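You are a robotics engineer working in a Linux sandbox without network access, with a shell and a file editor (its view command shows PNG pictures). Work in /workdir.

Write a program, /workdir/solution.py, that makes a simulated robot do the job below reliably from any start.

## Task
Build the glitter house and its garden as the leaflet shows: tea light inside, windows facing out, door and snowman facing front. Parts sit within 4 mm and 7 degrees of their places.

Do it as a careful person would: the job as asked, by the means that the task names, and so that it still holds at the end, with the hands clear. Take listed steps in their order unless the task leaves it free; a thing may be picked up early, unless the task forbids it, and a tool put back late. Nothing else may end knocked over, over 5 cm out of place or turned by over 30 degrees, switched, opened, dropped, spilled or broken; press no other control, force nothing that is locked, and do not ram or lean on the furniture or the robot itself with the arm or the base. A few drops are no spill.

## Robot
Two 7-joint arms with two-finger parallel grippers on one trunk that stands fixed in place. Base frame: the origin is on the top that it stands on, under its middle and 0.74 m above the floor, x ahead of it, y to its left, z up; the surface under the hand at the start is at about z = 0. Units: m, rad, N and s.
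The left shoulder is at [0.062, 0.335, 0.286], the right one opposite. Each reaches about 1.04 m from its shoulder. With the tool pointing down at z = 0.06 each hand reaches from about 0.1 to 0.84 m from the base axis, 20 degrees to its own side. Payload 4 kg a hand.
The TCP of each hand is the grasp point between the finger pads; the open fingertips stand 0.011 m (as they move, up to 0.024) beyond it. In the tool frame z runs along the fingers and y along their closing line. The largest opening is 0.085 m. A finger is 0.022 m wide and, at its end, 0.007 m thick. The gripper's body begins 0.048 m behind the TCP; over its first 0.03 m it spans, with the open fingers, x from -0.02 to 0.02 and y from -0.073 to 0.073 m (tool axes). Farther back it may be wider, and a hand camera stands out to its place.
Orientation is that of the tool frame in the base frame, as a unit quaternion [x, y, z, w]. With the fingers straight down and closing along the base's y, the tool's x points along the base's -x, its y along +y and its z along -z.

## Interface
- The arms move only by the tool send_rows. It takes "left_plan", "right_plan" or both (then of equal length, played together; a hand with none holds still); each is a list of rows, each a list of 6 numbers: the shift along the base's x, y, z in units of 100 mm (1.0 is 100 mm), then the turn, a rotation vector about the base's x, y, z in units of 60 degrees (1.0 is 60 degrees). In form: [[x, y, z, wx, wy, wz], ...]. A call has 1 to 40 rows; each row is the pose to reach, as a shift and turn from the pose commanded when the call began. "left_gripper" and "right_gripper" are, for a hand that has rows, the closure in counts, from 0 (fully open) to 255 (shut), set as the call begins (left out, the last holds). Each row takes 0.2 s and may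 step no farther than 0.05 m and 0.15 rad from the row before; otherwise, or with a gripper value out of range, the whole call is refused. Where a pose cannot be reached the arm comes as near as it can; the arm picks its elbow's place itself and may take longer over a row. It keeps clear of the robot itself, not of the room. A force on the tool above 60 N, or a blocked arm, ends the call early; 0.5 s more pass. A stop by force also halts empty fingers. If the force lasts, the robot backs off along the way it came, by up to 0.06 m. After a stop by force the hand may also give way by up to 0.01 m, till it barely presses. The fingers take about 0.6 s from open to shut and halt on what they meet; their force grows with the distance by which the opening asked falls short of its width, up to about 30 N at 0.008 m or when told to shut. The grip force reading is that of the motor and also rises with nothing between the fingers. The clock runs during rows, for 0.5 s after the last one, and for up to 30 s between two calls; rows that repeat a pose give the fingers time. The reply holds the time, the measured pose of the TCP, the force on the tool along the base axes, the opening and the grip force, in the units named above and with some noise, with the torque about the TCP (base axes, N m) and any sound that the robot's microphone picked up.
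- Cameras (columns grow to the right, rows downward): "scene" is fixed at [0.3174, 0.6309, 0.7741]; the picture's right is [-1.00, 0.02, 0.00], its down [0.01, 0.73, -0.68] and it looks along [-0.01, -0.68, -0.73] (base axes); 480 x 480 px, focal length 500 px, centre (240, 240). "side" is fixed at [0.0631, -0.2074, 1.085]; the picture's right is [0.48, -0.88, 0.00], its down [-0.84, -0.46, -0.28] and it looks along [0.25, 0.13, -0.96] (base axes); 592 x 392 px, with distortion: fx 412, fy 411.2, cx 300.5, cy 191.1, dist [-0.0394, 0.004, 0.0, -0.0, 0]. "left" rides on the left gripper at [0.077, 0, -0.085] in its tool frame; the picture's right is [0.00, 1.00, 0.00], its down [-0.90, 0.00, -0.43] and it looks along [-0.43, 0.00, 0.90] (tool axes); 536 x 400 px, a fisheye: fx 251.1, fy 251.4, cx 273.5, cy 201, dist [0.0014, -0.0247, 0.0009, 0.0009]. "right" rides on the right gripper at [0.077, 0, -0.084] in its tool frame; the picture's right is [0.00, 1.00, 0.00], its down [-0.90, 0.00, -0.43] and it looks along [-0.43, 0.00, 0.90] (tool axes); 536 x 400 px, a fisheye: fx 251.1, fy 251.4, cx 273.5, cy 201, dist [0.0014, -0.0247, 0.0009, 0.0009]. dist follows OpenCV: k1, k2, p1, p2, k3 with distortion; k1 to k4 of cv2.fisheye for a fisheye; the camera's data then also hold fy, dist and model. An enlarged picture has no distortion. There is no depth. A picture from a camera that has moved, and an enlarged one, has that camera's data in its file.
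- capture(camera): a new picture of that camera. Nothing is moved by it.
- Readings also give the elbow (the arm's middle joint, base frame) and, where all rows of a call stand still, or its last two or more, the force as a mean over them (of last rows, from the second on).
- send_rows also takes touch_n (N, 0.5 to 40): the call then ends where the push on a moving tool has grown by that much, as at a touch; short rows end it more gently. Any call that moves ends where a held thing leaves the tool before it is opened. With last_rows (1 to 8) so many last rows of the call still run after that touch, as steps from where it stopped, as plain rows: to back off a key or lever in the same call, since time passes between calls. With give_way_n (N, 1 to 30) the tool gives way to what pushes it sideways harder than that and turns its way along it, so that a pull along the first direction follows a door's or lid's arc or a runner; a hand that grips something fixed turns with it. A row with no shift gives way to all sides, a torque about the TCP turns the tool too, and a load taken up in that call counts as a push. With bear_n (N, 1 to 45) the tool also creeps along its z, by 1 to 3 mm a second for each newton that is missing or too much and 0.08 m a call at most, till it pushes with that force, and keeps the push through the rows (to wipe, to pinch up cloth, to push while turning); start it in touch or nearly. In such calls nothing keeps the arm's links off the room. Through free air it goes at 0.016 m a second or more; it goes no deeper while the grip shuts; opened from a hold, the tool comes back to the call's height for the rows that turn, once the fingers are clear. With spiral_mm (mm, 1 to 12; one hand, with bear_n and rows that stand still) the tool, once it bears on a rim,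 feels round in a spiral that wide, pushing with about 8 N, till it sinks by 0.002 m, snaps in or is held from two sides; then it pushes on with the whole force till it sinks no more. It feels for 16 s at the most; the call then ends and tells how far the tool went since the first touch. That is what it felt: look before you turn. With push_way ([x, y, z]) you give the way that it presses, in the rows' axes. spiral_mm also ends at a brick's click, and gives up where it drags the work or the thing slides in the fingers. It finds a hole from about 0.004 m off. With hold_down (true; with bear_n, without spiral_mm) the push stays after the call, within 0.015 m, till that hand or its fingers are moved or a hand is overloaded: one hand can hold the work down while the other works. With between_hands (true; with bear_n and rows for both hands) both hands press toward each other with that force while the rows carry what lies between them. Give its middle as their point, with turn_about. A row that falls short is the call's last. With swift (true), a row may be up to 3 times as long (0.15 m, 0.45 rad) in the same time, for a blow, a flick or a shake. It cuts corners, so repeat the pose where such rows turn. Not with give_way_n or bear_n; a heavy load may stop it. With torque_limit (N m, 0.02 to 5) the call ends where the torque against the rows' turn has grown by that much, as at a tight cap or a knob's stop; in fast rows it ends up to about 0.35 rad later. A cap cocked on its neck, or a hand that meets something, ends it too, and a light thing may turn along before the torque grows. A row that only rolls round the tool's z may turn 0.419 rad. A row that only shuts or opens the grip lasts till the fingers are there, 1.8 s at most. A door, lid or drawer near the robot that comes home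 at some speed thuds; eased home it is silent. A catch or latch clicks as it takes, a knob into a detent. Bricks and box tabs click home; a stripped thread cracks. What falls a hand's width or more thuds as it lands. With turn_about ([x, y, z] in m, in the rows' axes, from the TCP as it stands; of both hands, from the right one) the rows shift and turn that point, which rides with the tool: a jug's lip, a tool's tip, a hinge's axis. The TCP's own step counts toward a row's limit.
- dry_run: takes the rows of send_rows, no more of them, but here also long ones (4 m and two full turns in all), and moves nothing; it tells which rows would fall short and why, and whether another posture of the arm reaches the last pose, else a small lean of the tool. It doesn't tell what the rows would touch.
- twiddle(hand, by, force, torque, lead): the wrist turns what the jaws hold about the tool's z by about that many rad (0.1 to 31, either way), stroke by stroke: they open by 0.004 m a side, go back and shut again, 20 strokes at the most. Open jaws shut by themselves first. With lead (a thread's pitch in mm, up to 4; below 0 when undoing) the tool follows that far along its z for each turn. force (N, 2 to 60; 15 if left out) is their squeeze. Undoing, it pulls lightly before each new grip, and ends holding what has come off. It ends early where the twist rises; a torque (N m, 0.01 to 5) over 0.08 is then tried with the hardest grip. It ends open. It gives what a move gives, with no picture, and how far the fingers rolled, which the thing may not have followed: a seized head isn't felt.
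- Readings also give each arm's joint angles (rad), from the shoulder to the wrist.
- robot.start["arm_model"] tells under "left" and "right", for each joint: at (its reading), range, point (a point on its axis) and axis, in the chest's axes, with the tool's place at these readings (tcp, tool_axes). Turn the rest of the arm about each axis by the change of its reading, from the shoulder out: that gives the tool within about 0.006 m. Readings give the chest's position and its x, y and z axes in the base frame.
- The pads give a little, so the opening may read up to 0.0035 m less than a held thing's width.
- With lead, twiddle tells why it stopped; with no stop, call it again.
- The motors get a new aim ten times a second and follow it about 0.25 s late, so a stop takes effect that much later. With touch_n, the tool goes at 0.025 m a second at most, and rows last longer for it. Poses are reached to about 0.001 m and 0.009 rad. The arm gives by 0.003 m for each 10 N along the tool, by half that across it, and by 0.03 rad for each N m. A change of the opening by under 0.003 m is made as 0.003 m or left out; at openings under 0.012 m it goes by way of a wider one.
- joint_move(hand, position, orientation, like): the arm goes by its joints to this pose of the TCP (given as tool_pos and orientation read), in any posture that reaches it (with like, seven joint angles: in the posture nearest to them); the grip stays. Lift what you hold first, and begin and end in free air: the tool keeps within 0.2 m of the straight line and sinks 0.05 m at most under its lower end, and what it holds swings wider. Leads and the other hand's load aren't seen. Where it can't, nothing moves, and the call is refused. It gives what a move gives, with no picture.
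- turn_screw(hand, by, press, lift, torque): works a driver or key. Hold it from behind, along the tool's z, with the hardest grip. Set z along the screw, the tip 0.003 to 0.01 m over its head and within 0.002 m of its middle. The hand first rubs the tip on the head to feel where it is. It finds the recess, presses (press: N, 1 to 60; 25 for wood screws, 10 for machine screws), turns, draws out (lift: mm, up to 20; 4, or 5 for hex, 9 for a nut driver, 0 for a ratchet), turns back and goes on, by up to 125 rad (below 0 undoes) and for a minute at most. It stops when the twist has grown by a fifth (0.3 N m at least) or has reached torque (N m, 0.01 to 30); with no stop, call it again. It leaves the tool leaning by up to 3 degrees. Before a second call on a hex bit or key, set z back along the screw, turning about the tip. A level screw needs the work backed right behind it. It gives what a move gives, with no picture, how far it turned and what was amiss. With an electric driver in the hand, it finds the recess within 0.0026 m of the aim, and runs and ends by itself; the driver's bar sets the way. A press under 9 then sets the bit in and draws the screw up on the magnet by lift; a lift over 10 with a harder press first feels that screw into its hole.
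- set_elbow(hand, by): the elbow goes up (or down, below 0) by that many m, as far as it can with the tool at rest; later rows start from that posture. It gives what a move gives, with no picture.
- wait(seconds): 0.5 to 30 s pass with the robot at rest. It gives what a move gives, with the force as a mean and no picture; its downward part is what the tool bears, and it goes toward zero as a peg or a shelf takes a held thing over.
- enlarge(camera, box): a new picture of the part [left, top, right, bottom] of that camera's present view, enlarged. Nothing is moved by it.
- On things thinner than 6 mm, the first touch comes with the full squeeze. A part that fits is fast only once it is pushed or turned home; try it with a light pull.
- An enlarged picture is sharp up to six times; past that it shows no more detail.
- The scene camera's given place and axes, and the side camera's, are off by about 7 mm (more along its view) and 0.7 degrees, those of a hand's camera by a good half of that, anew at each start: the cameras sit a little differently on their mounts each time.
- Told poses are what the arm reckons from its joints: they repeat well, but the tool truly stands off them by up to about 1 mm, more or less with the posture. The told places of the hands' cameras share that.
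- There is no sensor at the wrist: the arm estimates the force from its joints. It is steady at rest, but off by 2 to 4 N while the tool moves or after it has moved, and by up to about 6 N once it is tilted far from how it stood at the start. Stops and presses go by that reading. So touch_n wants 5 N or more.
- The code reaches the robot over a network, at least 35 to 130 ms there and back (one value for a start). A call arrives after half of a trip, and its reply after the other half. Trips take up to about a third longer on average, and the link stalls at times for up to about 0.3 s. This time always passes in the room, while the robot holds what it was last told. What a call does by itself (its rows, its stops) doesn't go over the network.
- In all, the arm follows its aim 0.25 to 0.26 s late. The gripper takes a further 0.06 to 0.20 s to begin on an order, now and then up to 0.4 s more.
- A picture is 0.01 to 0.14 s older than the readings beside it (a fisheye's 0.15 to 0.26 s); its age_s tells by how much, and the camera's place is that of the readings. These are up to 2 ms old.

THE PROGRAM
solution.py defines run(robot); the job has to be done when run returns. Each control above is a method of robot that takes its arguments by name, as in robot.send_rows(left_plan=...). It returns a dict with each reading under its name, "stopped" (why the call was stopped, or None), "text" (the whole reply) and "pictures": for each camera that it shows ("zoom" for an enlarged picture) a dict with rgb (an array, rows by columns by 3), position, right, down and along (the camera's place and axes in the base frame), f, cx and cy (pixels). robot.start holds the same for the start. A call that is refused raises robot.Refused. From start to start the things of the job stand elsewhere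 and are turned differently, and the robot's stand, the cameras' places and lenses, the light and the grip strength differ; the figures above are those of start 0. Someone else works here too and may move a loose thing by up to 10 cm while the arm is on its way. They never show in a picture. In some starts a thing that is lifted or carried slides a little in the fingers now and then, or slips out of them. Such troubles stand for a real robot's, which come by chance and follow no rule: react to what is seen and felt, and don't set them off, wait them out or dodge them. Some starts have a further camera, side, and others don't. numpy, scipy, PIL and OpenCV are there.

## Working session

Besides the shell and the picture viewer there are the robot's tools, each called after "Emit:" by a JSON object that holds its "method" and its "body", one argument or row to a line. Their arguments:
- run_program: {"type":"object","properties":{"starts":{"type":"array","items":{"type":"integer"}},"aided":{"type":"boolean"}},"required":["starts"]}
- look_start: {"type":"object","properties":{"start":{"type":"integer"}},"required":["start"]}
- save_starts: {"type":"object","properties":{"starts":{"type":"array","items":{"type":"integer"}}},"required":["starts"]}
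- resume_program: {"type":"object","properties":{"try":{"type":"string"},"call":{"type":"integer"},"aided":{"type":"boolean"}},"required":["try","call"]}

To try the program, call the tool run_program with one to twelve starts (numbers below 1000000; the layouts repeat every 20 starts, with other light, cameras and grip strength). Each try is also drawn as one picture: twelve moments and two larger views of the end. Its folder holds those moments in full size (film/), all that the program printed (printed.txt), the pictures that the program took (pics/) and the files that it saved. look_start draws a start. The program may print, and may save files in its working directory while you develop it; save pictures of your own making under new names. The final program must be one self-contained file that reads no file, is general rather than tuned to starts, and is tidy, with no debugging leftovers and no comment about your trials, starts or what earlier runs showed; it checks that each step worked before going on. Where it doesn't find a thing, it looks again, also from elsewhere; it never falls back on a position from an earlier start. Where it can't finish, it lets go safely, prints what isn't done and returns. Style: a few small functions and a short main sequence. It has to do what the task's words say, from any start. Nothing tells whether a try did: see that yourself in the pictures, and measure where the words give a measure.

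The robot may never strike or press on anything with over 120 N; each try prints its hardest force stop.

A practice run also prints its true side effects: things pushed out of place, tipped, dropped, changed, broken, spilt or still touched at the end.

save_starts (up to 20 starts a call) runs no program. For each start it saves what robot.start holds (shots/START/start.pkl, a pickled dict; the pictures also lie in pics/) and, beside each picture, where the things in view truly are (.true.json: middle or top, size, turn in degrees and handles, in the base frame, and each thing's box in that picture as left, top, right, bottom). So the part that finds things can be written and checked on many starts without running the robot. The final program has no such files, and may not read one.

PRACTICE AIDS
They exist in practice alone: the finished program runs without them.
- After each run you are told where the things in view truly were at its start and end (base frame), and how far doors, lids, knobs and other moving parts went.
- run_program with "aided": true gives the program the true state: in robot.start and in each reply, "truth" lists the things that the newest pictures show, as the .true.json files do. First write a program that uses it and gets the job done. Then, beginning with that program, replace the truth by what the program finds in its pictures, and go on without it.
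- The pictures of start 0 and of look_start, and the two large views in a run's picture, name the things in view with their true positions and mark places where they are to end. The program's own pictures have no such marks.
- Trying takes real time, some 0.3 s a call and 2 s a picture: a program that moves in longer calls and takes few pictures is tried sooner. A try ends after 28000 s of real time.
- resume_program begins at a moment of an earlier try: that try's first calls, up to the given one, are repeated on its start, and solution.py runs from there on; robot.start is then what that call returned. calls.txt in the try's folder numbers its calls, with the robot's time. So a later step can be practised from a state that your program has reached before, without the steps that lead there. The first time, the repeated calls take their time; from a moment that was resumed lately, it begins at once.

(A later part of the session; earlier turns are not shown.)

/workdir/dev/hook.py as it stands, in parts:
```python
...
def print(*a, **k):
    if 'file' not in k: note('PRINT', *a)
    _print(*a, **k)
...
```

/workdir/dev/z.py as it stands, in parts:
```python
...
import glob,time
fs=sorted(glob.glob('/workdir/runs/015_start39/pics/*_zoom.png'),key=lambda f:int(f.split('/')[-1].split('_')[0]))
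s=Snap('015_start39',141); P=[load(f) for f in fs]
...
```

Emit:
{"method": "run_program", "body": {
  "starts": [147,148,150,151,140],
  "aided": true
}}

```text
start 147: the program ran to its end; ended at 1132 s after 652 calls; force stops 0; side effects: none; picture: runs/029_start147/film.png
truly, at the start (base frame, m): snowy base middle [0.309, 0.018, 0.013], turned -90.0 degrees; battery tea light middle [0.258, 0.213, 0.037], turned 19.0 degrees; door wall middle [0.367, 0.351, 0.066], turned -86.0 degrees; back wall middle [0.423, 0.355, 0.066], turned -86.0 degrees; side wall middle [0.378, 0.24, 0.042], turned -86.0 degrees; side wall middle [0.43, 0.243, 0.042], turned -86.0 degrees; house roof middle [0.404, -0.351, 0.059], turned -152.0 degrees; green tree half middle [0.253, -0.227, 0.057], turned -90.0 degrees; teal tree half middle [0.365, -0.227, 0.057], turned -90.0 degrees; green tree half middle [0.309, -0.227, 0.057], turned -90.0 degrees; teal tree half middle [0.421, -0.227, 0.057], turned -90.0 degrees; picket fence middle [0.256, 0.344, 0.029], turned -86.0 degrees; picket fence middle [0.311, 0.348, 0.029], turned -86.0 degrees; snowman body middle [0.285, -0.443, 0.025], turned 152.0 degrees; snowman head middle [0.178, -0.4, 0.015], turned 128.0 degrees; street lamp middle [0.263, -0.383, 0.053], turned -90.0 degrees
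truly, at the end (base frame, m): snowy base middle [0.309, 0.018, 0.013], turned -90.0 degrees; battery tea light middle [0.341, 0.017, 0.04], turned 64.0 degrees; door wall middle [0.303, 0.017, 0.067], turned -90.0 degrees; back wall middle [0.375, 0.017, 0.067], turned 90.0 degrees; side wall middle [0.341, 0.06, 0.043], turned 180.0 degrees; side wall middle [0.341, -0.025, 0.043], turned 0.0 degrees; house roof middle [0.341, 0.017, 0.115], turned -90.0 degrees; green tree half middle [0.35, 0.117, 0.058], turned -90.0 degrees; teal tree half middle [0.349, 0.117, 0.058], turned 0.0 degrees; green tree half middle [0.343, -0.083, 0.058], turned -90.0 degrees; teal tree half middle [0.342, -0.083, 0.058], turned 0.0 degrees; picket fence middle [0.239, -0.06, 0.03], turned -90.0 degrees; picket fence middle [0.239, 0.096, 0.03], turned -90.0 degrees; snowman body middle [0.28, 0.09, 0.034], turned 23.0 degrees; snowman head middle [0.28, 0.09, 0.064], turned -89.0 degrees; street lamp middle [0.281, -0.051, 0.054], turned 0.0 degrees

start 148: the program ran to its end; ended at 1109 s after 637 calls; force stops 0; side effects: none; picture: runs/029_start148/film.png
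truly, at the start (base frame, m): snowy base middle [0.348, 0.043, 0.013], turned -81.0 degrees; battery tea light middle [0.247, 0.281, 0.037], turned 158.0 degrees; door wall middle [0.377, 0.389, 0.066], turned -95.0 degrees; back wall middle [0.433, 0.384, 0.066], turned -95.0 degrees; side wall middle [0.371, 0.277, 0.042], turned -95.0 degrees; side wall middle [0.423, 0.272, 0.042], turned -95.0 degrees; house roof middle [0.361, -0.355, 0.049], turned -86.0 degrees; green tree half middle [0.249, -0.183, 0.057], turned -86.0 degrees; teal tree half middle [0.361, -0.176, 0.057], turned -86.0 degrees; green tree half middle [0.305, -0.179, 0.057], turned -86.0 degrees; teal tree half middle [0.417, -0.172, 0.057], turned -86.0 degrees; picket fence middle [0.267, 0.399, 0.029], turned -95.0 degrees; picket fence middle [0.322, 0.394, 0.029], turned -95.0 degrees; snowman body middle [0.157, -0.094, 0.025], turned -70.0 degrees; snowman head middle [0.194, -0.016, 0.015], turned -27.0 degrees; street lamp middle [0.269, -0.338, 0.053], turned -86.0 degrees
truly, at the end (base frame, m): snowy base middle [0.348, 0.043, 0.013], turned -81.0 degrees; battery tea light middle [0.38, 0.048, 0.04], turned -89.0 degrees; door wall middle [0.34, 0.042, 0.066], turned -81.0 degrees; back wall middle [0.414, 0.054, 0.067], turned 99.0 degrees; side wall middle [0.373, 0.09, 0.043], turned -171.0 degrees; side wall middle [0.386, 0.006, 0.043], turned 9.0 degrees; house roof middle [0.379, 0.048, 0.115], turned -81.0 degrees; green tree half middle [0.372, 0.148, 0.058], turned -81.0 degrees; teal tree half middle [0.372, 0.148, 0.058], turned 9.0 degrees; green tree half middle [0.398, -0.05, 0.058], turned -81.0 degrees; teal tree half middle [0.397, -0.05, 0.058],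 turned 9.0 degrees; picket fence middle [0.291, -0.045, 0.03], turned 99.0 degrees; picket fence middle [0.267, 0.109, 0.03], turned -81.0 degrees; snowman body middle [0.307, 0.109, 0.034], turned 86.0 degrees; snowman head middle [0.307, 0.109, 0.064], turned -84.0 degrees; street lamp middle [0.331, -0.029, 0.054], turned -81.0 degrees

start 150: the program ran to its end; ended at 1441 s after 779 calls; force stops 0; side effects: none; picture: runs/029_start150/film.png
truly, at the start (base frame, m): snowy base middle [0.32, -0.021, 0.013], turned -89.0 degrees; battery tea light middle [0.305, 0.159, 0.019], turned 4.0 degrees; door wall middle [0.373, 0.354, 0.066], turned -85.0 degrees; back wall middle [0.428, 0.358, 0.066], turned -85.0 degrees; side wall middle [0.386, 0.242, 0.042], turned -85.0 degrees; side wall middle [0.438, 0.247, 0.042], turned -85.0 degrees; house roof middle [0.419, -0.407, 0.049], turned -101.0 degrees; green tree half middle [0.253, -0.227, 0.057], turned -90.0 degrees; teal tree half middle [0.365, -0.227, 0.057], turned -90.0 degrees; green tree half middle [0.309, -0.227, 0.057], turned -90.0 degrees; teal tree half middle [0.421, -0.227, 0.057], turned -90.0 degrees; picket fence middle [0.262, 0.344, 0.029], turned -85.0 degrees; picket fence middle [0.317, 0.349, 0.029], turned -85.0 degrees; snowman body middle [0.176, -0.41, 0.025], turned 115.0 degrees; snowman head middle [0.491, -0.281, 0.012], turned -98.0 degrees; street lamp middle [0.263, -0.383, 0.053], turned -90.0 degrees
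truly, at the end (base frame, m): snowy base middle [0.32, -0.021, 0.013], turned -89.0 degrees; battery tea light middle [0.352, -0.021, 0.04], turned -13.0 degrees; door wall middle [0.314, -0.022, 0.067], turned -89.0 degrees; back wall middle [0.387, -0.021, 0.067], turned 91.0 degrees; side wall middle [0.352, 0.021, 0.043], turned -179.0 degrees; side wall middle [0.353, -0.064, 0.043], turned 1.0 degrees; house roof middle [0.352, -0.021, 0.115], turned -90.0 degrees; green tree half middle [0.359, 0.079, 0.058], turned -89.0 degrees; teal tree half middle [0.359, 0.079, 0.058], turned 1.0 degrees; green tree half middle [0.355, -0.121, 0.058], turned -90.0 degrees; teal tree half middle [0.356, -0.121, 0.058], turned 0.0 degrees; picket fence middle [0.251, -0.101, 0.03], turned -89.0 degrees; picket fence middle [0.249, 0.056, 0.03], turned -89.0 degrees; snowman body middle [0.29, 0.051, 0.034], turned -134.0 degrees; snowman head middle [0.29, 0.05, 0.064], turned -90.0 degrees; street lamp middle [0.293, -0.09, 0.054], turned 0.0 degrees
snowman head: stopped in row 1 (right hand): the held thing left the tool; the commanded pose is now the measured one

start 151: the program ran to its end; ended at 1208 s after 643 calls; force stops 0; side effects: none; picture: runs/029_start151/film.png
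truly, at the start (base frame, m): snowy base middle [0.368, 0.1, 0.013], turned -78.0 degrees; battery tea light middle [0.25, 0.348, 0.037], turned 132.0 degrees; door wall middle [0.377, 0.447, 0.066], turned -92.0 degrees; back wall middle [0.433, 0.446, 0.066], turned -92.0 degrees; side wall middle [0.378, 0.335, 0.042], turned -92.0 degrees; side wall middle [0.43, 0.334, 0.042], turned -92.0 degrees; house roof middle [0.424, -0.235, 0.059], turned -66.0 degrees; green tree half middle [0.245, -0.126, 0.057], turned -90.0 degrees; teal tree half middle [0.357, -0.125, 0.057], turned -90.0 degrees; green tree half middle [0.301, -0.125, 0.057], turned -90.0 degrees; teal tree half middle [0.413, -0.124, 0.057], turned -90.0 degrees; picket fence middle [0.266, 0.451, 0.029], turned -92.0 degrees; picket fence middle [0.321, 0.449, 0.029], turned -92.0 degrees; snowman body middle [0.111, -0.245, 0.025], turned 65.0 degrees; snowman head middle [0.311, -0.363, 0.015], turned -24.0 degrees; street lamp middle [0.257, -0.281, 0.053], turned -90.0 degrees
truly, at the end (base frame, m): snowy base middle [0.368, 0.1, 0.013], turned -78.0 degrees; battery tea light middle [0.4, 0.106, 0.04], turned 169.0 degrees; door wall middle [0.362, 0.098, 0.067], turned -78.0 degrees; back wall middle [0.433, 0.113, 0.067], turned 102.0 degrees; side wall middle [0.39, 0.148, 0.043], turned -168.0 degrees; side wall middle [0.408, 0.065, 0.043], turned 12.0 degrees; house roof middle [0.4, 0.106, 0.115], turned -78.0 degrees; green tree half middle [0.387, 0.206, 0.058], turned -79.0 degrees; teal tree half middle [0.387, 0.206, 0.058], turned 12.0 degrees; green tree half middle [0.422, 0.009, 0.058], turned -79.0 degrees; teal tree half middle [0.421, 0.009, 0.058], turned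 11.0 degrees; picket fence middle [0.315, 0.01, 0.03], turned 102.0 degrees; picket fence middle [0.284, 0.162, 0.03], turned -78.0 degrees; snowman body middle [0.324, 0.164, 0.034], turned -164.0 degrees; snowman head middle [0.324, 0.164, 0.064], turned -82.0 degrees; street lamp middle [0.354, 0.028, 0.054], turned -78.0 degrees
left green tree half: stopped in row 4 (left hand): the held thing left the tool; the commanded pose is now the measured one

start 140: the program ran to its end; ended at 1217 s after 673 calls; force stops 0; side effects: none; picture: runs/029_start140/film.png
truly, at the start (base frame, m): snowy base middle [0.369, -0.046, 0.013], turned -99.0 degrees; battery tea light middle [0.305, 0.155, 0.037], turned 0.0 degrees; door wall middle [0.365, 0.303, 0.066], turned -84.0 degrees; back wall middle [0.421, 0.309, 0.066], turned -84.0 degrees; side wall middle [0.381, 0.192, 0.042], turned -84.0 degrees; side wall middle [0.433, 0.198, 0.042], turned -84.0 degrees; house roof middle [0.394, -0.459, 0.049], turned 74.0 degrees; green tree half middle [0.234, -0.289, 0.057], turned -82.0 degrees; teal tree half middle [0.345, -0.274, 0.057], turned -82.0 degrees; green tree half middle [0.29, -0.282, 0.057], turned -82.0 degrees; teal tree half middle [0.401, -0.267, 0.057], turned -82.0 degrees; picket fence middle [0.255, 0.291, 0.029], turned -84.0 degrees; picket fence middle [0.31, 0.297, 0.029], turned -84.0 degrees; snowman body middle [0.125, -0.416, 0.025], turned 94.0 degrees; snowman head middle [0.143, -0.38, 0.012], turned 93.0 degrees; street lamp middle [0.265, -0.442, 0.053], turned -82.0 degrees
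truly, at the end (base frame, m): snowy base middle [0.369, -0.046, 0.013], turned -99.0 degrees; battery tea light middle [0.402, -0.052, 0.04], turned 98.0 degrees; door wall middle [0.364, -0.045, 0.067], turned -99.0 degrees; back wall middle [0.434, -0.057, 0.067], turned 81.0 degrees; side wall middle [0.408, -0.01, 0.043], turned 170.0 degrees; side wall middle [0.394, -0.093, 0.043], turned -10.0 degrees; house roof middle [0.4, -0.051, 0.115], turned -99.0 degrees; green tree half middle [0.425, 0.046, 0.058], turned -99.0 degrees; teal tree half middle [0.426, 0.046, 0.058], turned -9.0 degrees; green tree half middle [0.387, -0.151, 0.058], turned -99.0 degrees; teal tree half middle [0.387, -0.151, 0.058], turned -9.0 degrees; picket fence middle [0.288, -0.111, 0.03], turned -99.0 degrees; picket fence middle [0.313, 0.042, 0.03], turned 80.0 degrees; snowman body middle [0.352, 0.029, 0.034], turned -52.0 degrees; snowman head middle [0.352, 0.029, 0.064], turned -101.0 degrees; street lamp middle [0.331, -0.109, 0.054], turned 80.0 degrees
```

```bash
cd /workdir; for r in 029_start150 029_start151 029_start147 029_start148 029_start140; do echo == $r; grep -n "RAISED\|SLID\|PRINT\|WIDE" runs/$r/log.txt | cut -c1-170; done
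```

```text
== 029_start150
216: 483  826.8 #88 check!WIDE snowman body 0.07 d[-0.1, -0.1, -0.3, 0.2, -0.2, 0.0] true[-72.1, 11.7, -8.6] y72.0/90 t100/0.3
217: 483  826.8 pick RAISED Lost snowman body
257: 576 1016.5 place RAISED Trouble stopped in row 1 (right hand): the held thing left the tool; the commanded pose is now the measured one
258: 576 1016.5 PRINT snowman head: stopped in row 1 (right hand): the held thing left the tool; the commanded pose is now the measured one
269: 609 1124.1 SLID snowman head [-0.3, 0.0, -0.3, 0.6, 0.4, -9.0]
== 029_start151
130: 302  556.6 place RAISED Trouble stopped in row 4 (left hand): the held thing left the tool; the commanded pose is now the measured one
131: 302  556.6 PRINT left green tree half: stopped in row 4 (left hand): the held thing left the tool; the commanded pose is now the measured one
296: 631 1177.0 #117 inspect!WIDE right fence 0.41 d[0.2, 0.1, -0.7, 0.3, 0.2, 0.0] true[-0.1, -0.1, -0.5] y102.0/102 t0/0.2
== 029_start147
32:  88  194.4 #10 check!WIDE tea light 0.00 d[-0.0, 0.1, -0.0, -0.1, -0.0, -0.0] true[63.3, 33.5, 1.4] y21.0/-28 t0/1.0
33:  88  194.4 pick RAISED Lost tea light
72: 188  387.1 SLID door wall [0.9, 0.0, -9.1, 0.0, -0.3, 0.0]
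192: 439  767.4 SLID right teal tree half [1.0, 0.1, -18.8, -0.0, 0.1, 0.0]
== 029_start148
152: 353  616.6 SLID right green tree half [0.1, -0.0, 0.2, 0.0, 0.0, 0.0]
188: 423  723.8 SLID right teal tree half [2.0, 0.1, -13.4, -0.0, 0.2, -0.0]
== 029_start140
301: 665 1199.9 #121 inspect!WIDE left fence 0.42 d[-0.1, -0.4, -0.8, -0.4, -0.0, -0.3] true[-0.5, -0.1, 0.2] y80.0/80 t0/0.5
```

```bash
cd /workdir; for s in 140 141 142 143 144 145 146 147 148 149 150 151; do echo == $s; cat runs/028_start$s/printed.txt | cut -c1-110 | head -12; done; ls runs/028_start147; head -5 runs/028_start147/calls.txt
```

```text
== 140
snowman head: stopped in row 28 (right hand): the held thing left the tool; the commanded pose is now the meas
snowman head: it has shifted too far in the hand
== 141
== 142
right teal tree half: it has shifted too far in the hand
== 143
right teal tree half: stopped in row 5 (right hand): the held thing left the tool; the commanded pose is now t
snowman body: stopped in row 11 (left hand): the held thing left the tool; the commanded pose is now the measu
== 144
== 145
== 146
== 147
roof: it has shifted too far in the hand
roof: stopped in row 5 (left hand): the held thing left the tool; the commanded pose is now the measured one
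roof: the arm fell short
Stopped, as the roof does not get to its place. Not in place: roof, left green tree half, right green tree hal
== 148
right fence: stopped in row 19 (left hand): the held thing left the tool; the commanded pose is now the measur
right fence: stopped in row 5 (left hand): the held thing left the tool; the commanded pose is now the measure
== 149
== 150
snowman head: it has shifted too far in the hand
snowman head: it has shifted too far in the hand
snowman head: stopped in row 12 (right hand): the held thing left the tool; the commanded pose is now the meas
right fence: stopped in row 4 (left hand): the held thing left the tool; the commanded pose is now the measure
== 151
left green tree half: stopped in row 4 (left hand): the held thing left the tool; the commanded pose is now th
snowman head: stopped in row 12 (right hand): the held thing left the tool; the commanded pose is now the meas
calls.txt
film
film.png
pics
printed.txt
solution.py
1 0.7 s enlarge
2 2.0 s send_rows
3 13.9 s joint_move
4 14.0 s enlarge
5 15.0 s send_rows
```

```bash
cd /workdir; sed -n 296,350p runs/028_start147/calls.txt | tr '\n' ';'; echo; ls runs/028_start147/pics | grep -v json | tr '\n' ' ' | cut -c1-1500; cat dev/pv.py; cat src/c_vision.py | sed -n 1,235p
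```

```text
296 557.5 s send_rows;297 557.6 s enlarge;298 557.6 s enlarge;299 562.2 s send_rows;300 562.3 s enlarge;301 562.4 s enlarge;302 567.3 s send_rows;303 567.3 s enlarge;304 567.4 s enlarge;305 573.7 s send_rows;306 575.0 s send_rows;307 575.1 s dry_run;308 578.9 s send_rows;309 581.6 s dry_run;310 582.2 s dry_run;311 582.6 s dry_run;312 583.2 s dry_run;313 583.6 s dry_run;314 584.1 s dry_run;315 584.6 s dry_run;316 585.0 s dry_run;317 592.9 s send_rows;318 594.2 s send_rows;319 596.9 s dry_run;320 602.8 s send_rows;321 606.0 s send_rows;322 606.1 s enlarge;323 606.2 s enlarge;324 608.2 s send_rows;325 608.2 s enlarge;326 608.3 s enlarge;327 611.6 s send_rows;328 613.0 s send_rows;329 613.0 s enlarge;330 613.1 s enlarge;331 616.5 s send_rows;332 618.3 s send_rows;333 618.3 s enlarge;334 618.4 s enlarge;335 618.9 s dry_run;336 624.4 s send_rows;337 627.0 s send_rows;338 627.1 s dry_run;339 634.9 s send_rows;340 635.4 s dry_run;341 635.7 s dry_run;342 641.4 s send_rows;343 645.8 s send_rows;344 645.8 s enlarge;345 646.9 s send_rows;346 648.6 s send_rows;347 650.4 s send_rows;348 651.9 s send_rows;349 652.3 s dry_run;350 658.0 s send_rows;
000_left.png 000_right.png 000_scene.png 000_side.png 001_zoom.png 005_zoom.png 011_zoom.png 014_zoom.png 018_zoom.png 021_zoom.png 025_zoom.png 028_zoom.png 032_zoom.png 039_zoom.png 042_zoom.png 046_zoom.png 049_zoom.png 053_zoom.png 056_zoom.png 060_zoom.png 064_zoom.png 068_zoom.png 075_zoom.png 079_zoom.png 085_zoom.png 089_zoom.png 092_zoom.png 096_zoom.png 103_zoom.png 113_zoom.png 118_zoom.png 122_zoom.png 126_zoom.png 134_zoom.png 142_zoom.png 147_zoom.png 148_zoom.png 150_zoom.png 151_zoom.png 154_zoom.png 155_zoom.png 159_zoom.png 160_zoom.png 168_zoom.png 177_zoom.png 181_zoom.png 182_zoom.png 185_zoom.png 186_zoom.png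 189_zoom.png 190_zoom.png 193_zoom.png 194_zoom.png 205_zoom.png 213_zoom.png 218_zoom.png 219_zoom.png 222_zoom.png 223_zoom.png 226_zoom.png 227_zoom.png 230_zoom.png 231_zoom.png 242_zoom.png 250_zoom.png 254_zoom.png 255_zoom.png 257_zoom.png 258_zoom.png 261_zoom.png 262_zoom.png 263_zoom.png 264_zoom.png 268_zoom.png 269_zoom.png 272_zoom.png 273_zoom.png 282_zoom.png 290_zoom.png 294_zoom.png 295_zoom.png 297_zoom.png 298_zoom.png 301_zoom.png 302_zoom.png 303_zoom.png 304_zoom.png 308_zoom.png 309_zoom.png 312_zoom.png 313_zoom.png 321_zoom.png 329_zoom.png 333_zoom.png 334_zoom.png 336_zoom.png 337_zoom.png 339_zoom.png 340_zoom.png 359_zoom.png 360_zoom.png 362_zoom.png 363_zoom.png 367_zoom.png 368_zoom.png 371_zoom.png 372_zoom.png 383_zoom.png 390_zoom.png 394_zoom.png 395_zoom.png 397_zoom.png 398_zoom.png 400_zoom.png 401_zoom.png 406
# pv.py RUN t0 t1 [step] : the program's pictures between two robot times
import sys,glob,cv2,numpy as np,re
run,t0,t1=sys.argv[1],float(sys.argv[2]),float(sys.argv[3]); step=int(sys.argv[4]) if len(sys.argv)>4 else 1; size=int(sys.argv[5]) if len(sys.argv)>5 else 190
d=f'/workdir/runs/{run}'; ims=[]
for l in open(d+'/calls.txt'):
    m=re.match(r'(\d+) ([\d.]+) s (\w+)',l)
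    if m and m[3]=='enlarge' and t0<=float(m[2])<=t1:
        f=f'{d}/pics/{int(m[1]):03d}_zoom.png'; im=cv2.imread(f)
        if im is None: continue
        im=cv2.resize(cv2.rotate((255*(im/255.)**0.75).astype(np.uint8),cv2.ROTATE_180),(size,size),interpolation=cv2.INTER_AREA)
        cv2.putText(im,f'{m[1]} {float(m[2]):.0f}s',(2,14),0,0.45,(0,255,255),1); ims.append(im)
ims=ims[::step]; cols=1520//size; ims+=[ims[0]*0]*(-len(ims)%cols); print(len(ims))
cv2.imwrite('/workdir/pics/t.png',np.vstack([np.hstack(ims[i:i+cols]) for i in range(0,len(ims),cols)]))

# ---------------------------------------------------------------- seeing

# For each colour: log(R/G) and log(B/G) under white light, their spreads, and the range of its brightness against the base's.
COLOURS = np.float32([
    (0.04, -0.05, 0.09, 0.12, 0.36, 9),     # white
    (0.09, -0.10, 0.14, 0.14, 0.30, 9),     # cream
    (0.19, -0.16, 0.23, 0.14, 0.20, 9),     # beige
    (1.10, -0.08, 0.47, 0.22, 0.05, 9),     # red
    (0.58, -0.25, 0.19, 0.18, 0.05, 0.6),   # brick
    (-0.27, -0.58, 0.36, 0.25, 0.03, 9),    # green
    (-0.42, -0.18, 0.32, 0.16, 0.03, 9),    # teal
    (0.05, -0.04, 0.14, 0.17, 0.01, 0.42),  # black
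    (0.27, -0.70, 0.16, 0.25, 0.30, 9),     # amber
    (0.67, -0.77, 0.17, 0.38, 0.03, 9),     # orange
    (0.37, -0.53, 0.18, 0.19, 0.05, 0.50),  # brown
    (0.24, -0.36, 0.12, 0.16, 0.15, 9),     # wood
    (0.34, -0.40, 0.12, 0.17, 0.05, 9),     # rack
    (0.01, 0.00, 0.12, 0.13, 0.01, 0.60),   # slot
    (0.07, -0.06, 0.16, 0.20, 0.01, 9),     # robot
    (0.19, -0.30, 0.10, 0.15, 0.05, 9),     # unknown, mostly the table
])
NEAR, FAR = (5, 3, 2, 1.5, 1, 0.8), (15, 10, 6, 3, 1.5, 1, 0.8)  # how far edges are looked for, round by round
SKEW = 25.0  # how far the boards, the leaflet and the tray may be turned from facing the robot


def likeness(rgb, colour, leeway=1.0):
    """How well white-balanced pixels fit a colour, from 0 to 1."""
    u, v, u_spread, v_spread, darkest, brightest = np.moveaxis(COLOURS[colour], -1, 0)
    r, g, b = np.moveaxis(np.log(rgb + 0.03), -1, 0)
    light = np.log(rgb @ np.float32([1, 1, 1]) / 3 + 1e-3)
    beyond = np.maximum(0, np.maximum(np.log(darkest) - light, light - np.log(brightest)))
    off = ((r - g - u) / u_spread) ** 2 + ((b - g - v) / v_spread) ** 2
    return np.exp(-0.5 * (off ** 2 + (beyond / 0.15) ** 2) / leeway ** 4)


class View:
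    """An enlarged picture, the pose of its camera (T), which rides on a hand (local), and the robot's parts that may show in it."""

    def __init__(self, picture, arm, robot_parts=()):
        self.told, self.mount = arm.T, inv(arm.T) @ camera_pose(picture)
        self.local, self.arm, self.robot_parts = arm.T @ arm.correction, arm, list(robot_parts)
        self.raw, self.f, self.centre = picture["rgb"], picture["f"], np.array([picture["cx"], picture["cy"]])
        self.size = np.array(self.raw.shape[1::-1])

    T = property(lambda self: self.local @ self.mount)

    def rgb(self, blur):
        return cv2.GaussianBlur(self.raw.astype(np.float32), (0, 0), blur) / np.float32(self.arm.white)

    def project(self, points):
        local = moved(inv(self.T), points)
        return local[..., :2] / np.maximum(local[..., 2:], 1e-3) * self.f + self.centre

    def rays(self, pixels):
        return unit(np.column_stack([(pixels - self.centre) / self.f, np.ones(len(pixels))]) @ self.T[:3, :3].T)

    def shows(self, pixels, border=0):
        return ((pixels >= border) & (pixels <= self.size - 1 - border)).all(-1)

    def scale(self, point):
        """Pixels to a mm at a point."""
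        return self.f / norm(point - self.T[:3, 3])


def camera_pose(picture):
    axes = Rotation.from_matrix(np.column_stack([picture[k] for k in ("right", "down", "along")]))
    return frame(np.array(picture["position"]) * 1000, axes.as_matrix())


def visible_edges(view, thing, scene, most):
    """Rows of the thing's edges that should show in the view, their pixels and normals there, and the colours on both sides."""
    eye, rows = view.T[:3, 3], thing.shape.edges
    to_eye = moved(inv(thing.T), eye) - rows[:, :3]
    first, second = (np.sum(rows[:, k:k + 3] * to_eye, axis=1) > 0 for k in (6, 9))
    rows = rows[(first != second) | (first & (np.sum(rows[:, 6:9] * rows[:, 9:], axis=1) < 0.7))]
    rows = rows[view.shows(view.project(moved(thing.T, rows[:, :3])), 6)]
    rows = rows[np.random.default_rng(0).permutation(len(rows))[:most]]
    points = moved(thing.T, rows[:, :3])
    pixels = view.project(points)
    normals = unit(view.project(moved(thing.T, rows[:, :3] + 0.1 * rows[:, 3:6])) - pixels)[:, ::-1] * (1, -1)
    rays = view.rays(np.vstack([pixels, pixels - 1.5 * normals, pixels + 1.5 * normals]))
    reach, colour, facing = (np.split(a, 3) for a in cast(eye, rays, [*scene, *view.robot_parts]))
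    distance = norm(points - eye, axis=1)
    apart = np.abs(np.minimum(reach[1], 1e4) - np.minimum(reach[2], 1e4)) > 8
    keep = (reach[0] > distance - 0.8) & ((colour[1] != colour[2]) | (np.sum(facing[1] * facing[2], axis=1) < 0.7) | apart)
    for side in (1, 2):
        keep &= (colour[side] != ROBOT) | (reach[side] > distance + 5)
    return rows[keep], pixels[keep], normals[keep], colour[1][keep], colour[2][keep]


def match_edges(view, thing, scene, window, most=800):
    """Looks up to window mm across each visible edge for the step in the picture that fits its colours."""
    rows, pixels, normals, before, after = visible_edges(view, thing, scene, most)
    points = rows[:, :3]
    if not len(points):
        return points, pixels, normals, np.zeros(0)
    span = max(2.0, window * view.scale(thing.middle()))
    step = max(0.5, span / 24)
    side = int(np.ceil(max(2.5, 2 * step) / step))
    offsets = np.arange(-np.ceil(span / step) - side, np.ceil(span / step) + side + 1) * step
    grid = (pixels[:, None] + normals[:, None] * offsets[:, None]).astype(np.float32)
    profile = cv2.remap(view.rgb(max(0.9, step)), grid[..., 0], grid[..., 1], cv2.INTER_CUBIC, borderMode=cv2.BORDER_REPLICATE)
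    profile = np.maximum(profile, 0)
    slope = norm(np.gradient(profile, axis=1), axis=2)
    a, b = profile[:, :-2 * side], profile[:, 2 * side:]
    contrast = norm(a - b, axis=2) / (norm(a + b, axis=2) / 2 + 0.1)
    fits = np.ones_like(contrast)
    for here, own, other in ((a, before, after), (b, after, before)):
        fits *= np.where((own >= ROBOT)[:, None], 1 - 0.6 * likeness(here, other[:, None]), 0.25 + 0.75 * likeness(here, own[:, None]))
    left, mid, right = slope[:, side - 1:-side - 1], slope[:, side:-side], slope[:, side + 1:1 - side]
    quality = contrast / (contrast + 0.12) * fits * ((mid >= left) & (mid > right))
    best = (quality * np.exp(-0.5 * (offsets[side:-side] / span) ** 2)).argmax(1)
    k = np.arange(len(points)), best
    fine = (right[k] - left[k]) / np.maximum(2 * (2 * mid[k] - left[k] - right[k]), 1e-9)
    found = offsets[side + best] + np.clip(fine, -0.5, 0.5) * step
    return points, pixels + normals * found[:, None], normals, quality[k]


def refine(views, free, scene, windows=(5, 2.5, 1.2, 0.6), loose=()):
    """Moves things, and loose cameras, till the edges of the models lie on those of the pictures.

    free: pairs of a thing and how far it may be off along and about its own axes; loose: the same for groups of views.
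    Returns for each thing the share of its edges that were found where the model has them.
    """
    groups = [([thing], spread) for thing, spread in free] + list(loose)
    starts = [[member.local for member in members] for members, _ in groups]
    spread = np.concatenate([s for _, s in groups]).astype(float)
    active, x = np.flatnonzero(spread), np.zeros(len(spread))
    scene = list(scene) + [thing for thing, _ in free if thing not in scene]

    def misfit(x):
        for k, (members, _) in enumerate(groups):
            change = nudge(x[6 * k:6 * k + 6])
            for member, start in zip(members, starts[k]):
                member.local = start @ change
        return np.concatenate([np.sum((v.project(moved(t.T, p)) - m) * n, axis=1) for v, t, (p, m, n, _) in matches])

    for window in (*windows, windows[-1]):
        matches = [(v, t, match_edges(v, t, scene, window)) for v in views for t, _ in free]
        quality = np.concatenate([m[3] for _, _, m in matches])
        scale = np.concatenate([np.full(len(m[3]), v.scale(t.middle())) for v, t, m in matches])
        error = misfit(x)
        jacobian = np.column_stack([(misfit(x + 1e-3 * np.eye(len(x))[k]) - error) / 1e-3 for k in active])
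        step = np.zeros(len(active))
        for share in (1, 0.5, 0.35, 0.25, 0.25):
            tolerance = np.maximum(0.5, share * window * scale)
            weight = quality / (1 + ((error + jacobian @ step) / tolerance) ** 2) ** 2 / (tolerance + 1.5) ** 2
            step = -np.linalg.solve(jacobian.T * weight @ jacobian + np.diag(spread[active] ** -2),
                                    jacobian.T @ (weight * error) + x[active] / spread[active] ** 2)
        x[active] += step
        error = misfit(x)
    found = (np.abs(error) < np.maximum(1.0, 0.45 * scale)) & (quality > 0.1)
    owner = np.concatenate([np.full(len(m[3]), [t for t, _ in free].index(t)) for _, t, m in matches])
    return [found[owner == k].sum() / (np.sum(owner == k) + 8) for k in range(len(free))]


def in_sight(thing, eye, scene, most=400):
    """Points on the thing's faces, their colours, and how squarely each is seen from the eye (0 if it is hidden)."""
    shape = thing.shape
    chances = 1 / np.bincount(shape.colours)[shape.colours]
    chosen = np.random.default_rng(0).choice(len(chances), most, p=chances / chances.sum())
    points, normals = moved(thing.T, shape.faces[chosen, :3]), shape.faces[chosen, 3:] @ thing.T[:3, :3].T
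    rays = unit(points - eye)
    free = cast(eye, rays, scene)[0] > norm(points - eye, axis=1) - 0.01
    return points, shape.colours[chosen], free * np.maximum(0, -np.sum(normals * rays, axis=1))


def colour_at(view, points, colours, within=0.0):
    """How well the picture shows these colours at these points, or within some mm of them."""
    pixels = view.project(points)
    around = pixels + np.array([(0, 0), (1, 0), (0, 1), (-1, 0), (0, -1)])[:, None] * within * view.scale(points[0])
    u, v = np.moveaxis(np.round(np.clip(around, 0, view.size - 1)).astype(int), -1, 0)
    return likeness(view.rgb(0.7)[v, u], colours).max(0) * view.shows(pixels)


def colour_fit(thing, views, scene):
    """How well the worst of the thing's colours shows where it should."""
    found, seen = np.zeros((2, len(COLOURS)))
    for view in views:
        points, colours, weights = in_sight(thing, view.T[:3, 3], scene + view.robot_parts)
        np.add.at(found, colours, weights * colour_at(view, points, colours, 1.0))
        np.add.at(seen, colours, weights)
    return min(found[seen > 12] / seen[seen > 12], default=0)


def turn_to_nose(head, views, scene):
    """Turns the head about its axis to where its nose shows, or else is hidden. Tells whether that was a large turn."""
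    turns = np.arange(-180, 180)
    points = moved(head.T @ pose(yaw=90), lathe([(r, NOSE_HEIGHT) for r in (11.5, 13, 14.5)], len(turns)))
    votes = np.zeros(len(points))
    for view in views:
        eye = view.T[:3, 3]
        reach, colour, _ = cast(eye, unit(points - eye), scene + view.robot_parts)
        votes += ((reach > norm(points - eye, axis=1)) | (colour == ORANGE)) * (colour_at(view, points, ORANGE) - 0.2)
    best = turns[np.argmax(gaussian_filter1d(votes.reshape(3, -1).sum(0), 6, mode="wrap") - np.abs(turns) / 1000)]
    head.T = head.T @ pose(yaw=best)
    return abs(best) > 5


def fit(views, free, scene, *options):
    """As refine, but it also finds the nose if the last of the things has one."""
    shares, thing = refine(views, free, scene, *options), free[-1][0]
    if ORANGE in thing.shape.colours and turn_to_nose(thing, views, scene):
        shares = refine(views, free, scene, *options)
    return shares


def has_slid(part, freedom, start, share, views, scene):
    """Whether a held part fits far better after a slide or a swing between the pads; if so, it is moved there."""
    pads, fits = part.carrier.T @ pose(z=fingertip(part.carrier.width) - 11), [(max(0.6, share + 0.12), part.T, False)]
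    for drop, swing in ((7, 0), (14, 0), (21, 0), (28, 0), (3, -9), (3, 9), (3, -18), (3, 18)):
        part.T = shifted(pads @ pose(pitch=swing) @ inv(pads) @ start, -drop * UP)
        fits.append((refine(views, [(part, freedom)], scene, (6, 4, 2, 1, 0.8))[0], part.T, True))
    _, part.T, slid = max(fits, key=lambda found: found[0])
    return slid


def track(views, free, scene, loose=()):
    """Follows things over a short way, or else a longer one. Returns one that does not show there, if there is one.

    A thing needs to show less if what it sits in is well seen.
    """
    members, (last, freedom) = [thing for thing, _ in free] + views, free[-1]
    before, start, held = [member.local for member in members], last.T, isinstance(last.carrier, Arm)
    for windows in (NEAR, FAR):
        shares = fit(views, free, scene, windows, loose)
        if held and windows is NEAR and shares[-1] < 0.85 and has_slid(last, freedom, start, shares[-1], views, scene):
            shares = fit(views, free, scene, windows, loose)
        seen = {thing: share for (thing, _), share in zip(free, shares)}
        missed = next((t for t in seen if seen[t] < (0.2 if seen.get(t.carrier, 0) > 0.5 else 0.42) and not t.faint), None)
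        if not missed:
            break
        for member, local in zip(members, before):
            member.local = local
```

```bash
cd /workdir/dev; cat > pv.py <<'EOF'
# pv.py RUN t0 t1 [step] [size] : the program's pictures between two robot times
import sys,glob,cv2,numpy as np,re
run,t0,t1=sys.argv[1],float(sys.argv[2]),float(sys.argv[3]); step=int(sys.argv[4]) if len(sys.argv)>4 else 1; size=int(sys.argv[5]) if len(sys.argv)>5 else 190
d=f'/workdir/runs/{run}'; ims=[]
calls=[m for m in (re.match(r'(\d+) ([\d.]+) s (\w+)',l) for l in open(d+'/calls.txt')) if m and m[3]=='enlarge']
files=sorted(glob.glob(d+'/pics/*_zoom.png'),key=lambda f:int(f.split('/')[-1].split('_')[0])); print(len(calls),len(files))
for m,f in zip(calls,files):
    if t0<=float(m[2])<=t1:
        im=cv2.imread(f)
        im=cv2.resize(cv2.rotate((255*(im/255.)**0.75).astype(np.uint8),cv2.ROTATE_180),(size,size),interpolation=cv2.INTER_AREA)
        cv2.putText(im,f'{m[1]} {float(m[2]):.0f}s',(2,14),0,0.45,(0,255,255),1); ims.append(im)
ims=ims[::step]; cols=1520//size; ims+=[ims[0]*0]*(-len(ims)%cols); print(len(ims))
cv2.imwrite('/workdir/pics/t.png',np.vstack([np.hstack(ims[i:i+cols]) for i in range(0,len(ims),cols)]))
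EOF
python3 pv.py 028_start147 555 720 1 300
```

```text
184 184
30
```

View /workdir/pics/t.png

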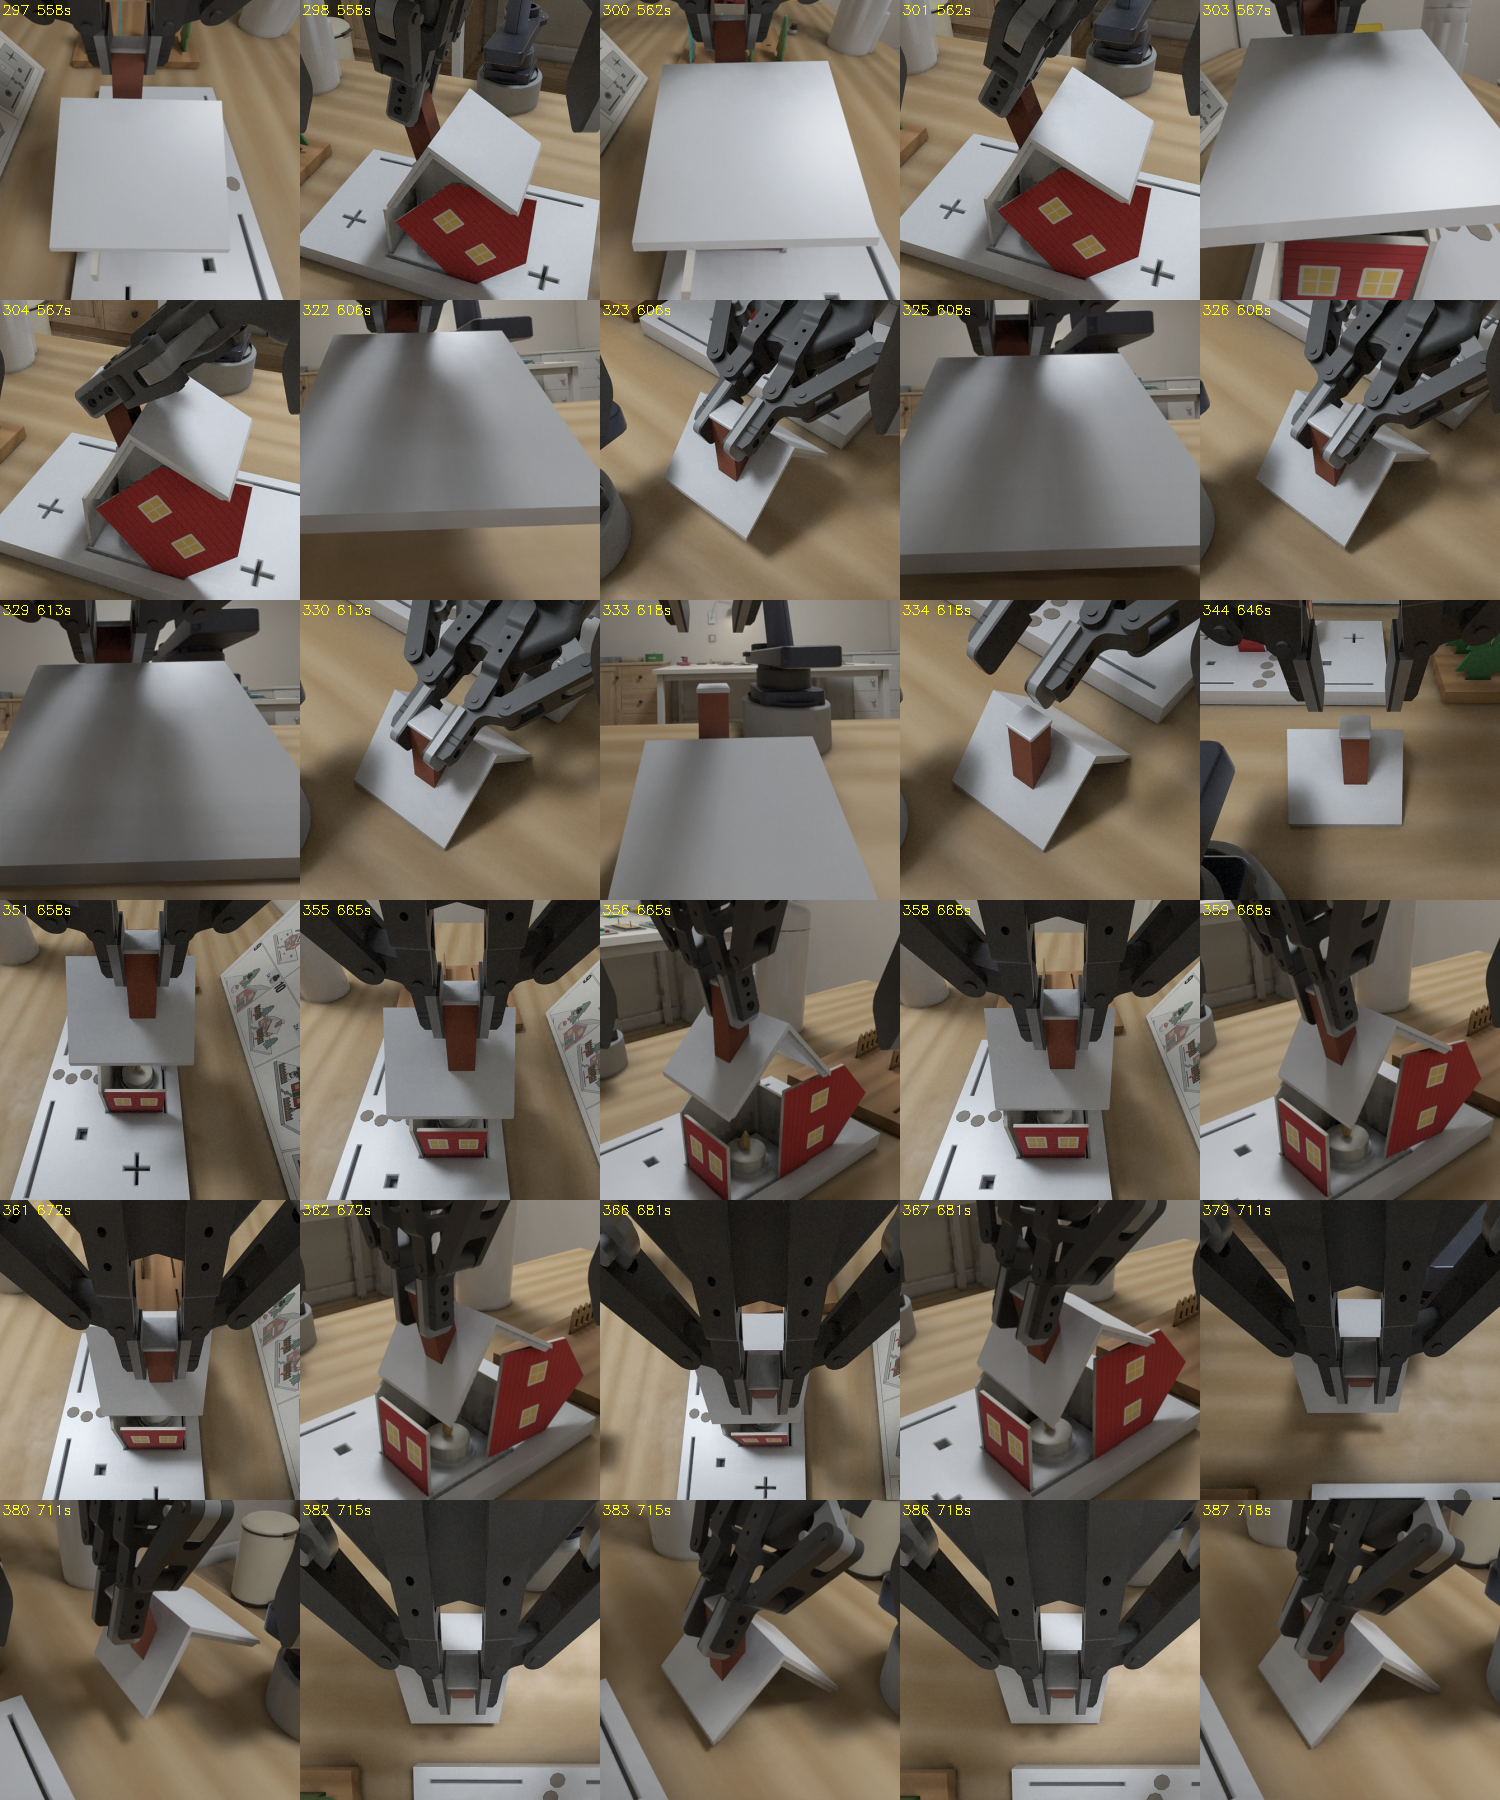

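```bash
cd /workdir/dev; python3 pv.py 028_start147 480 558 1 300; sed -n 268,297p ../runs/028_start147/calls.txt | tr '\n' ';'
```

```text
184 184
20
268 511.0 s enlarge;269 511.7 s enlarge;270 511.7 s enlarge;271 519.1 s send_rows;272 520.4 s send_rows;273 520.5 s enlarge;274 520.5 s enlarge;275 522.7 s send_rows;276 524.5 s send_rows;277 524.5 s enlarge;278 524.6 s enlarge;279 525.3 s dry_run;280 528.8 s send_rows;281 528.9 s dry_run;282 532.9 s send_rows;283 533.3 s dry_run;284 533.5 s dry_run;285 539.0 s send_rows;286 539.0 s enlarge;287 540.1 s send_rows;288 541.9 s send_rows;289 543.6 s send_rows;290 545.1 s send_rows;291 545.4 s dry_run;292 550.4 s send_rows;293 550.4 s enlarge;294 551.9 s send_rows;295 553.0 s dry_run;296 557.5 s send_rows;297 557.6 s enlarge;
```

View /workdir/pics/t.png

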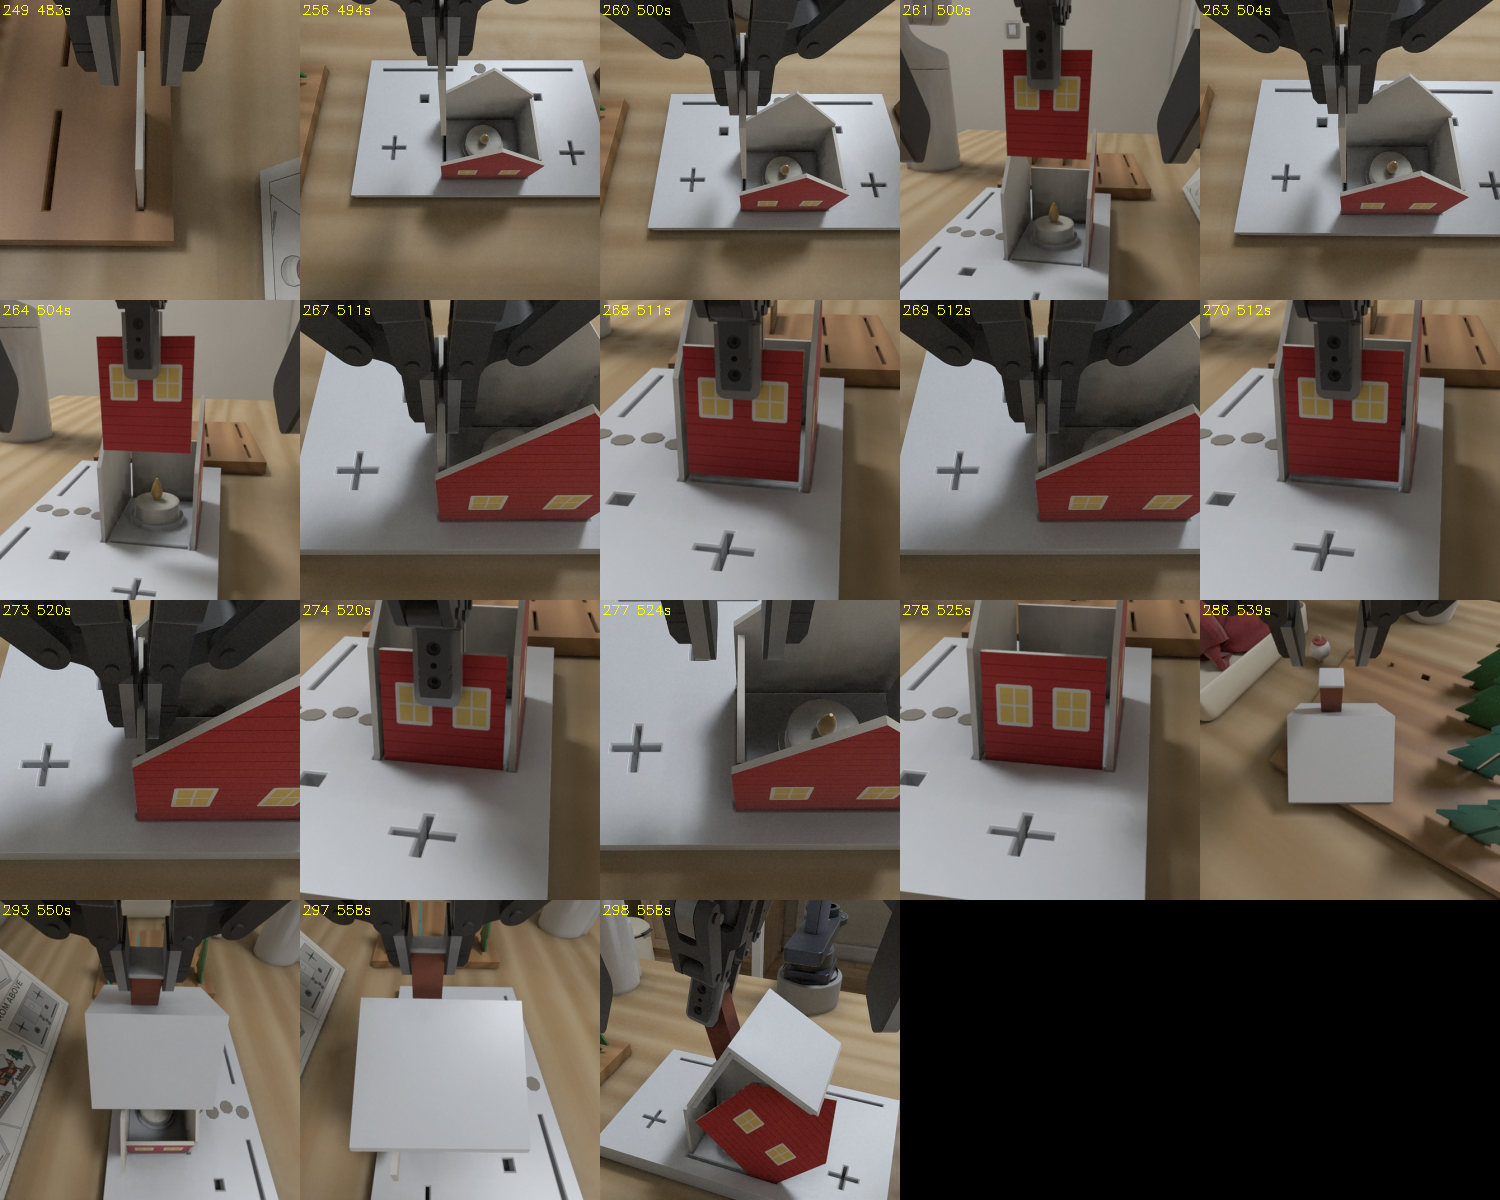

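```bash
cd /workdir; cat > solution.py <<'EOF'
def run(robot):
    s = robot.start
    print({k: s[k] for k in s if k.endswith(("tool_pos", "orientation", "finger_gap"))})
    for cam in ("scene", "side", "left", "right"):
        try: r = robot.capture(camera=cam)
        except Exception as e: print(cam, e); continue
        for q in r.get("truth", []):
            if q["name"] in ("house roof", "back wall"): print(cam, q["name"], q["centre"], q["yaw"], q["tilt"])
EOF
```

```text
(no output)
```

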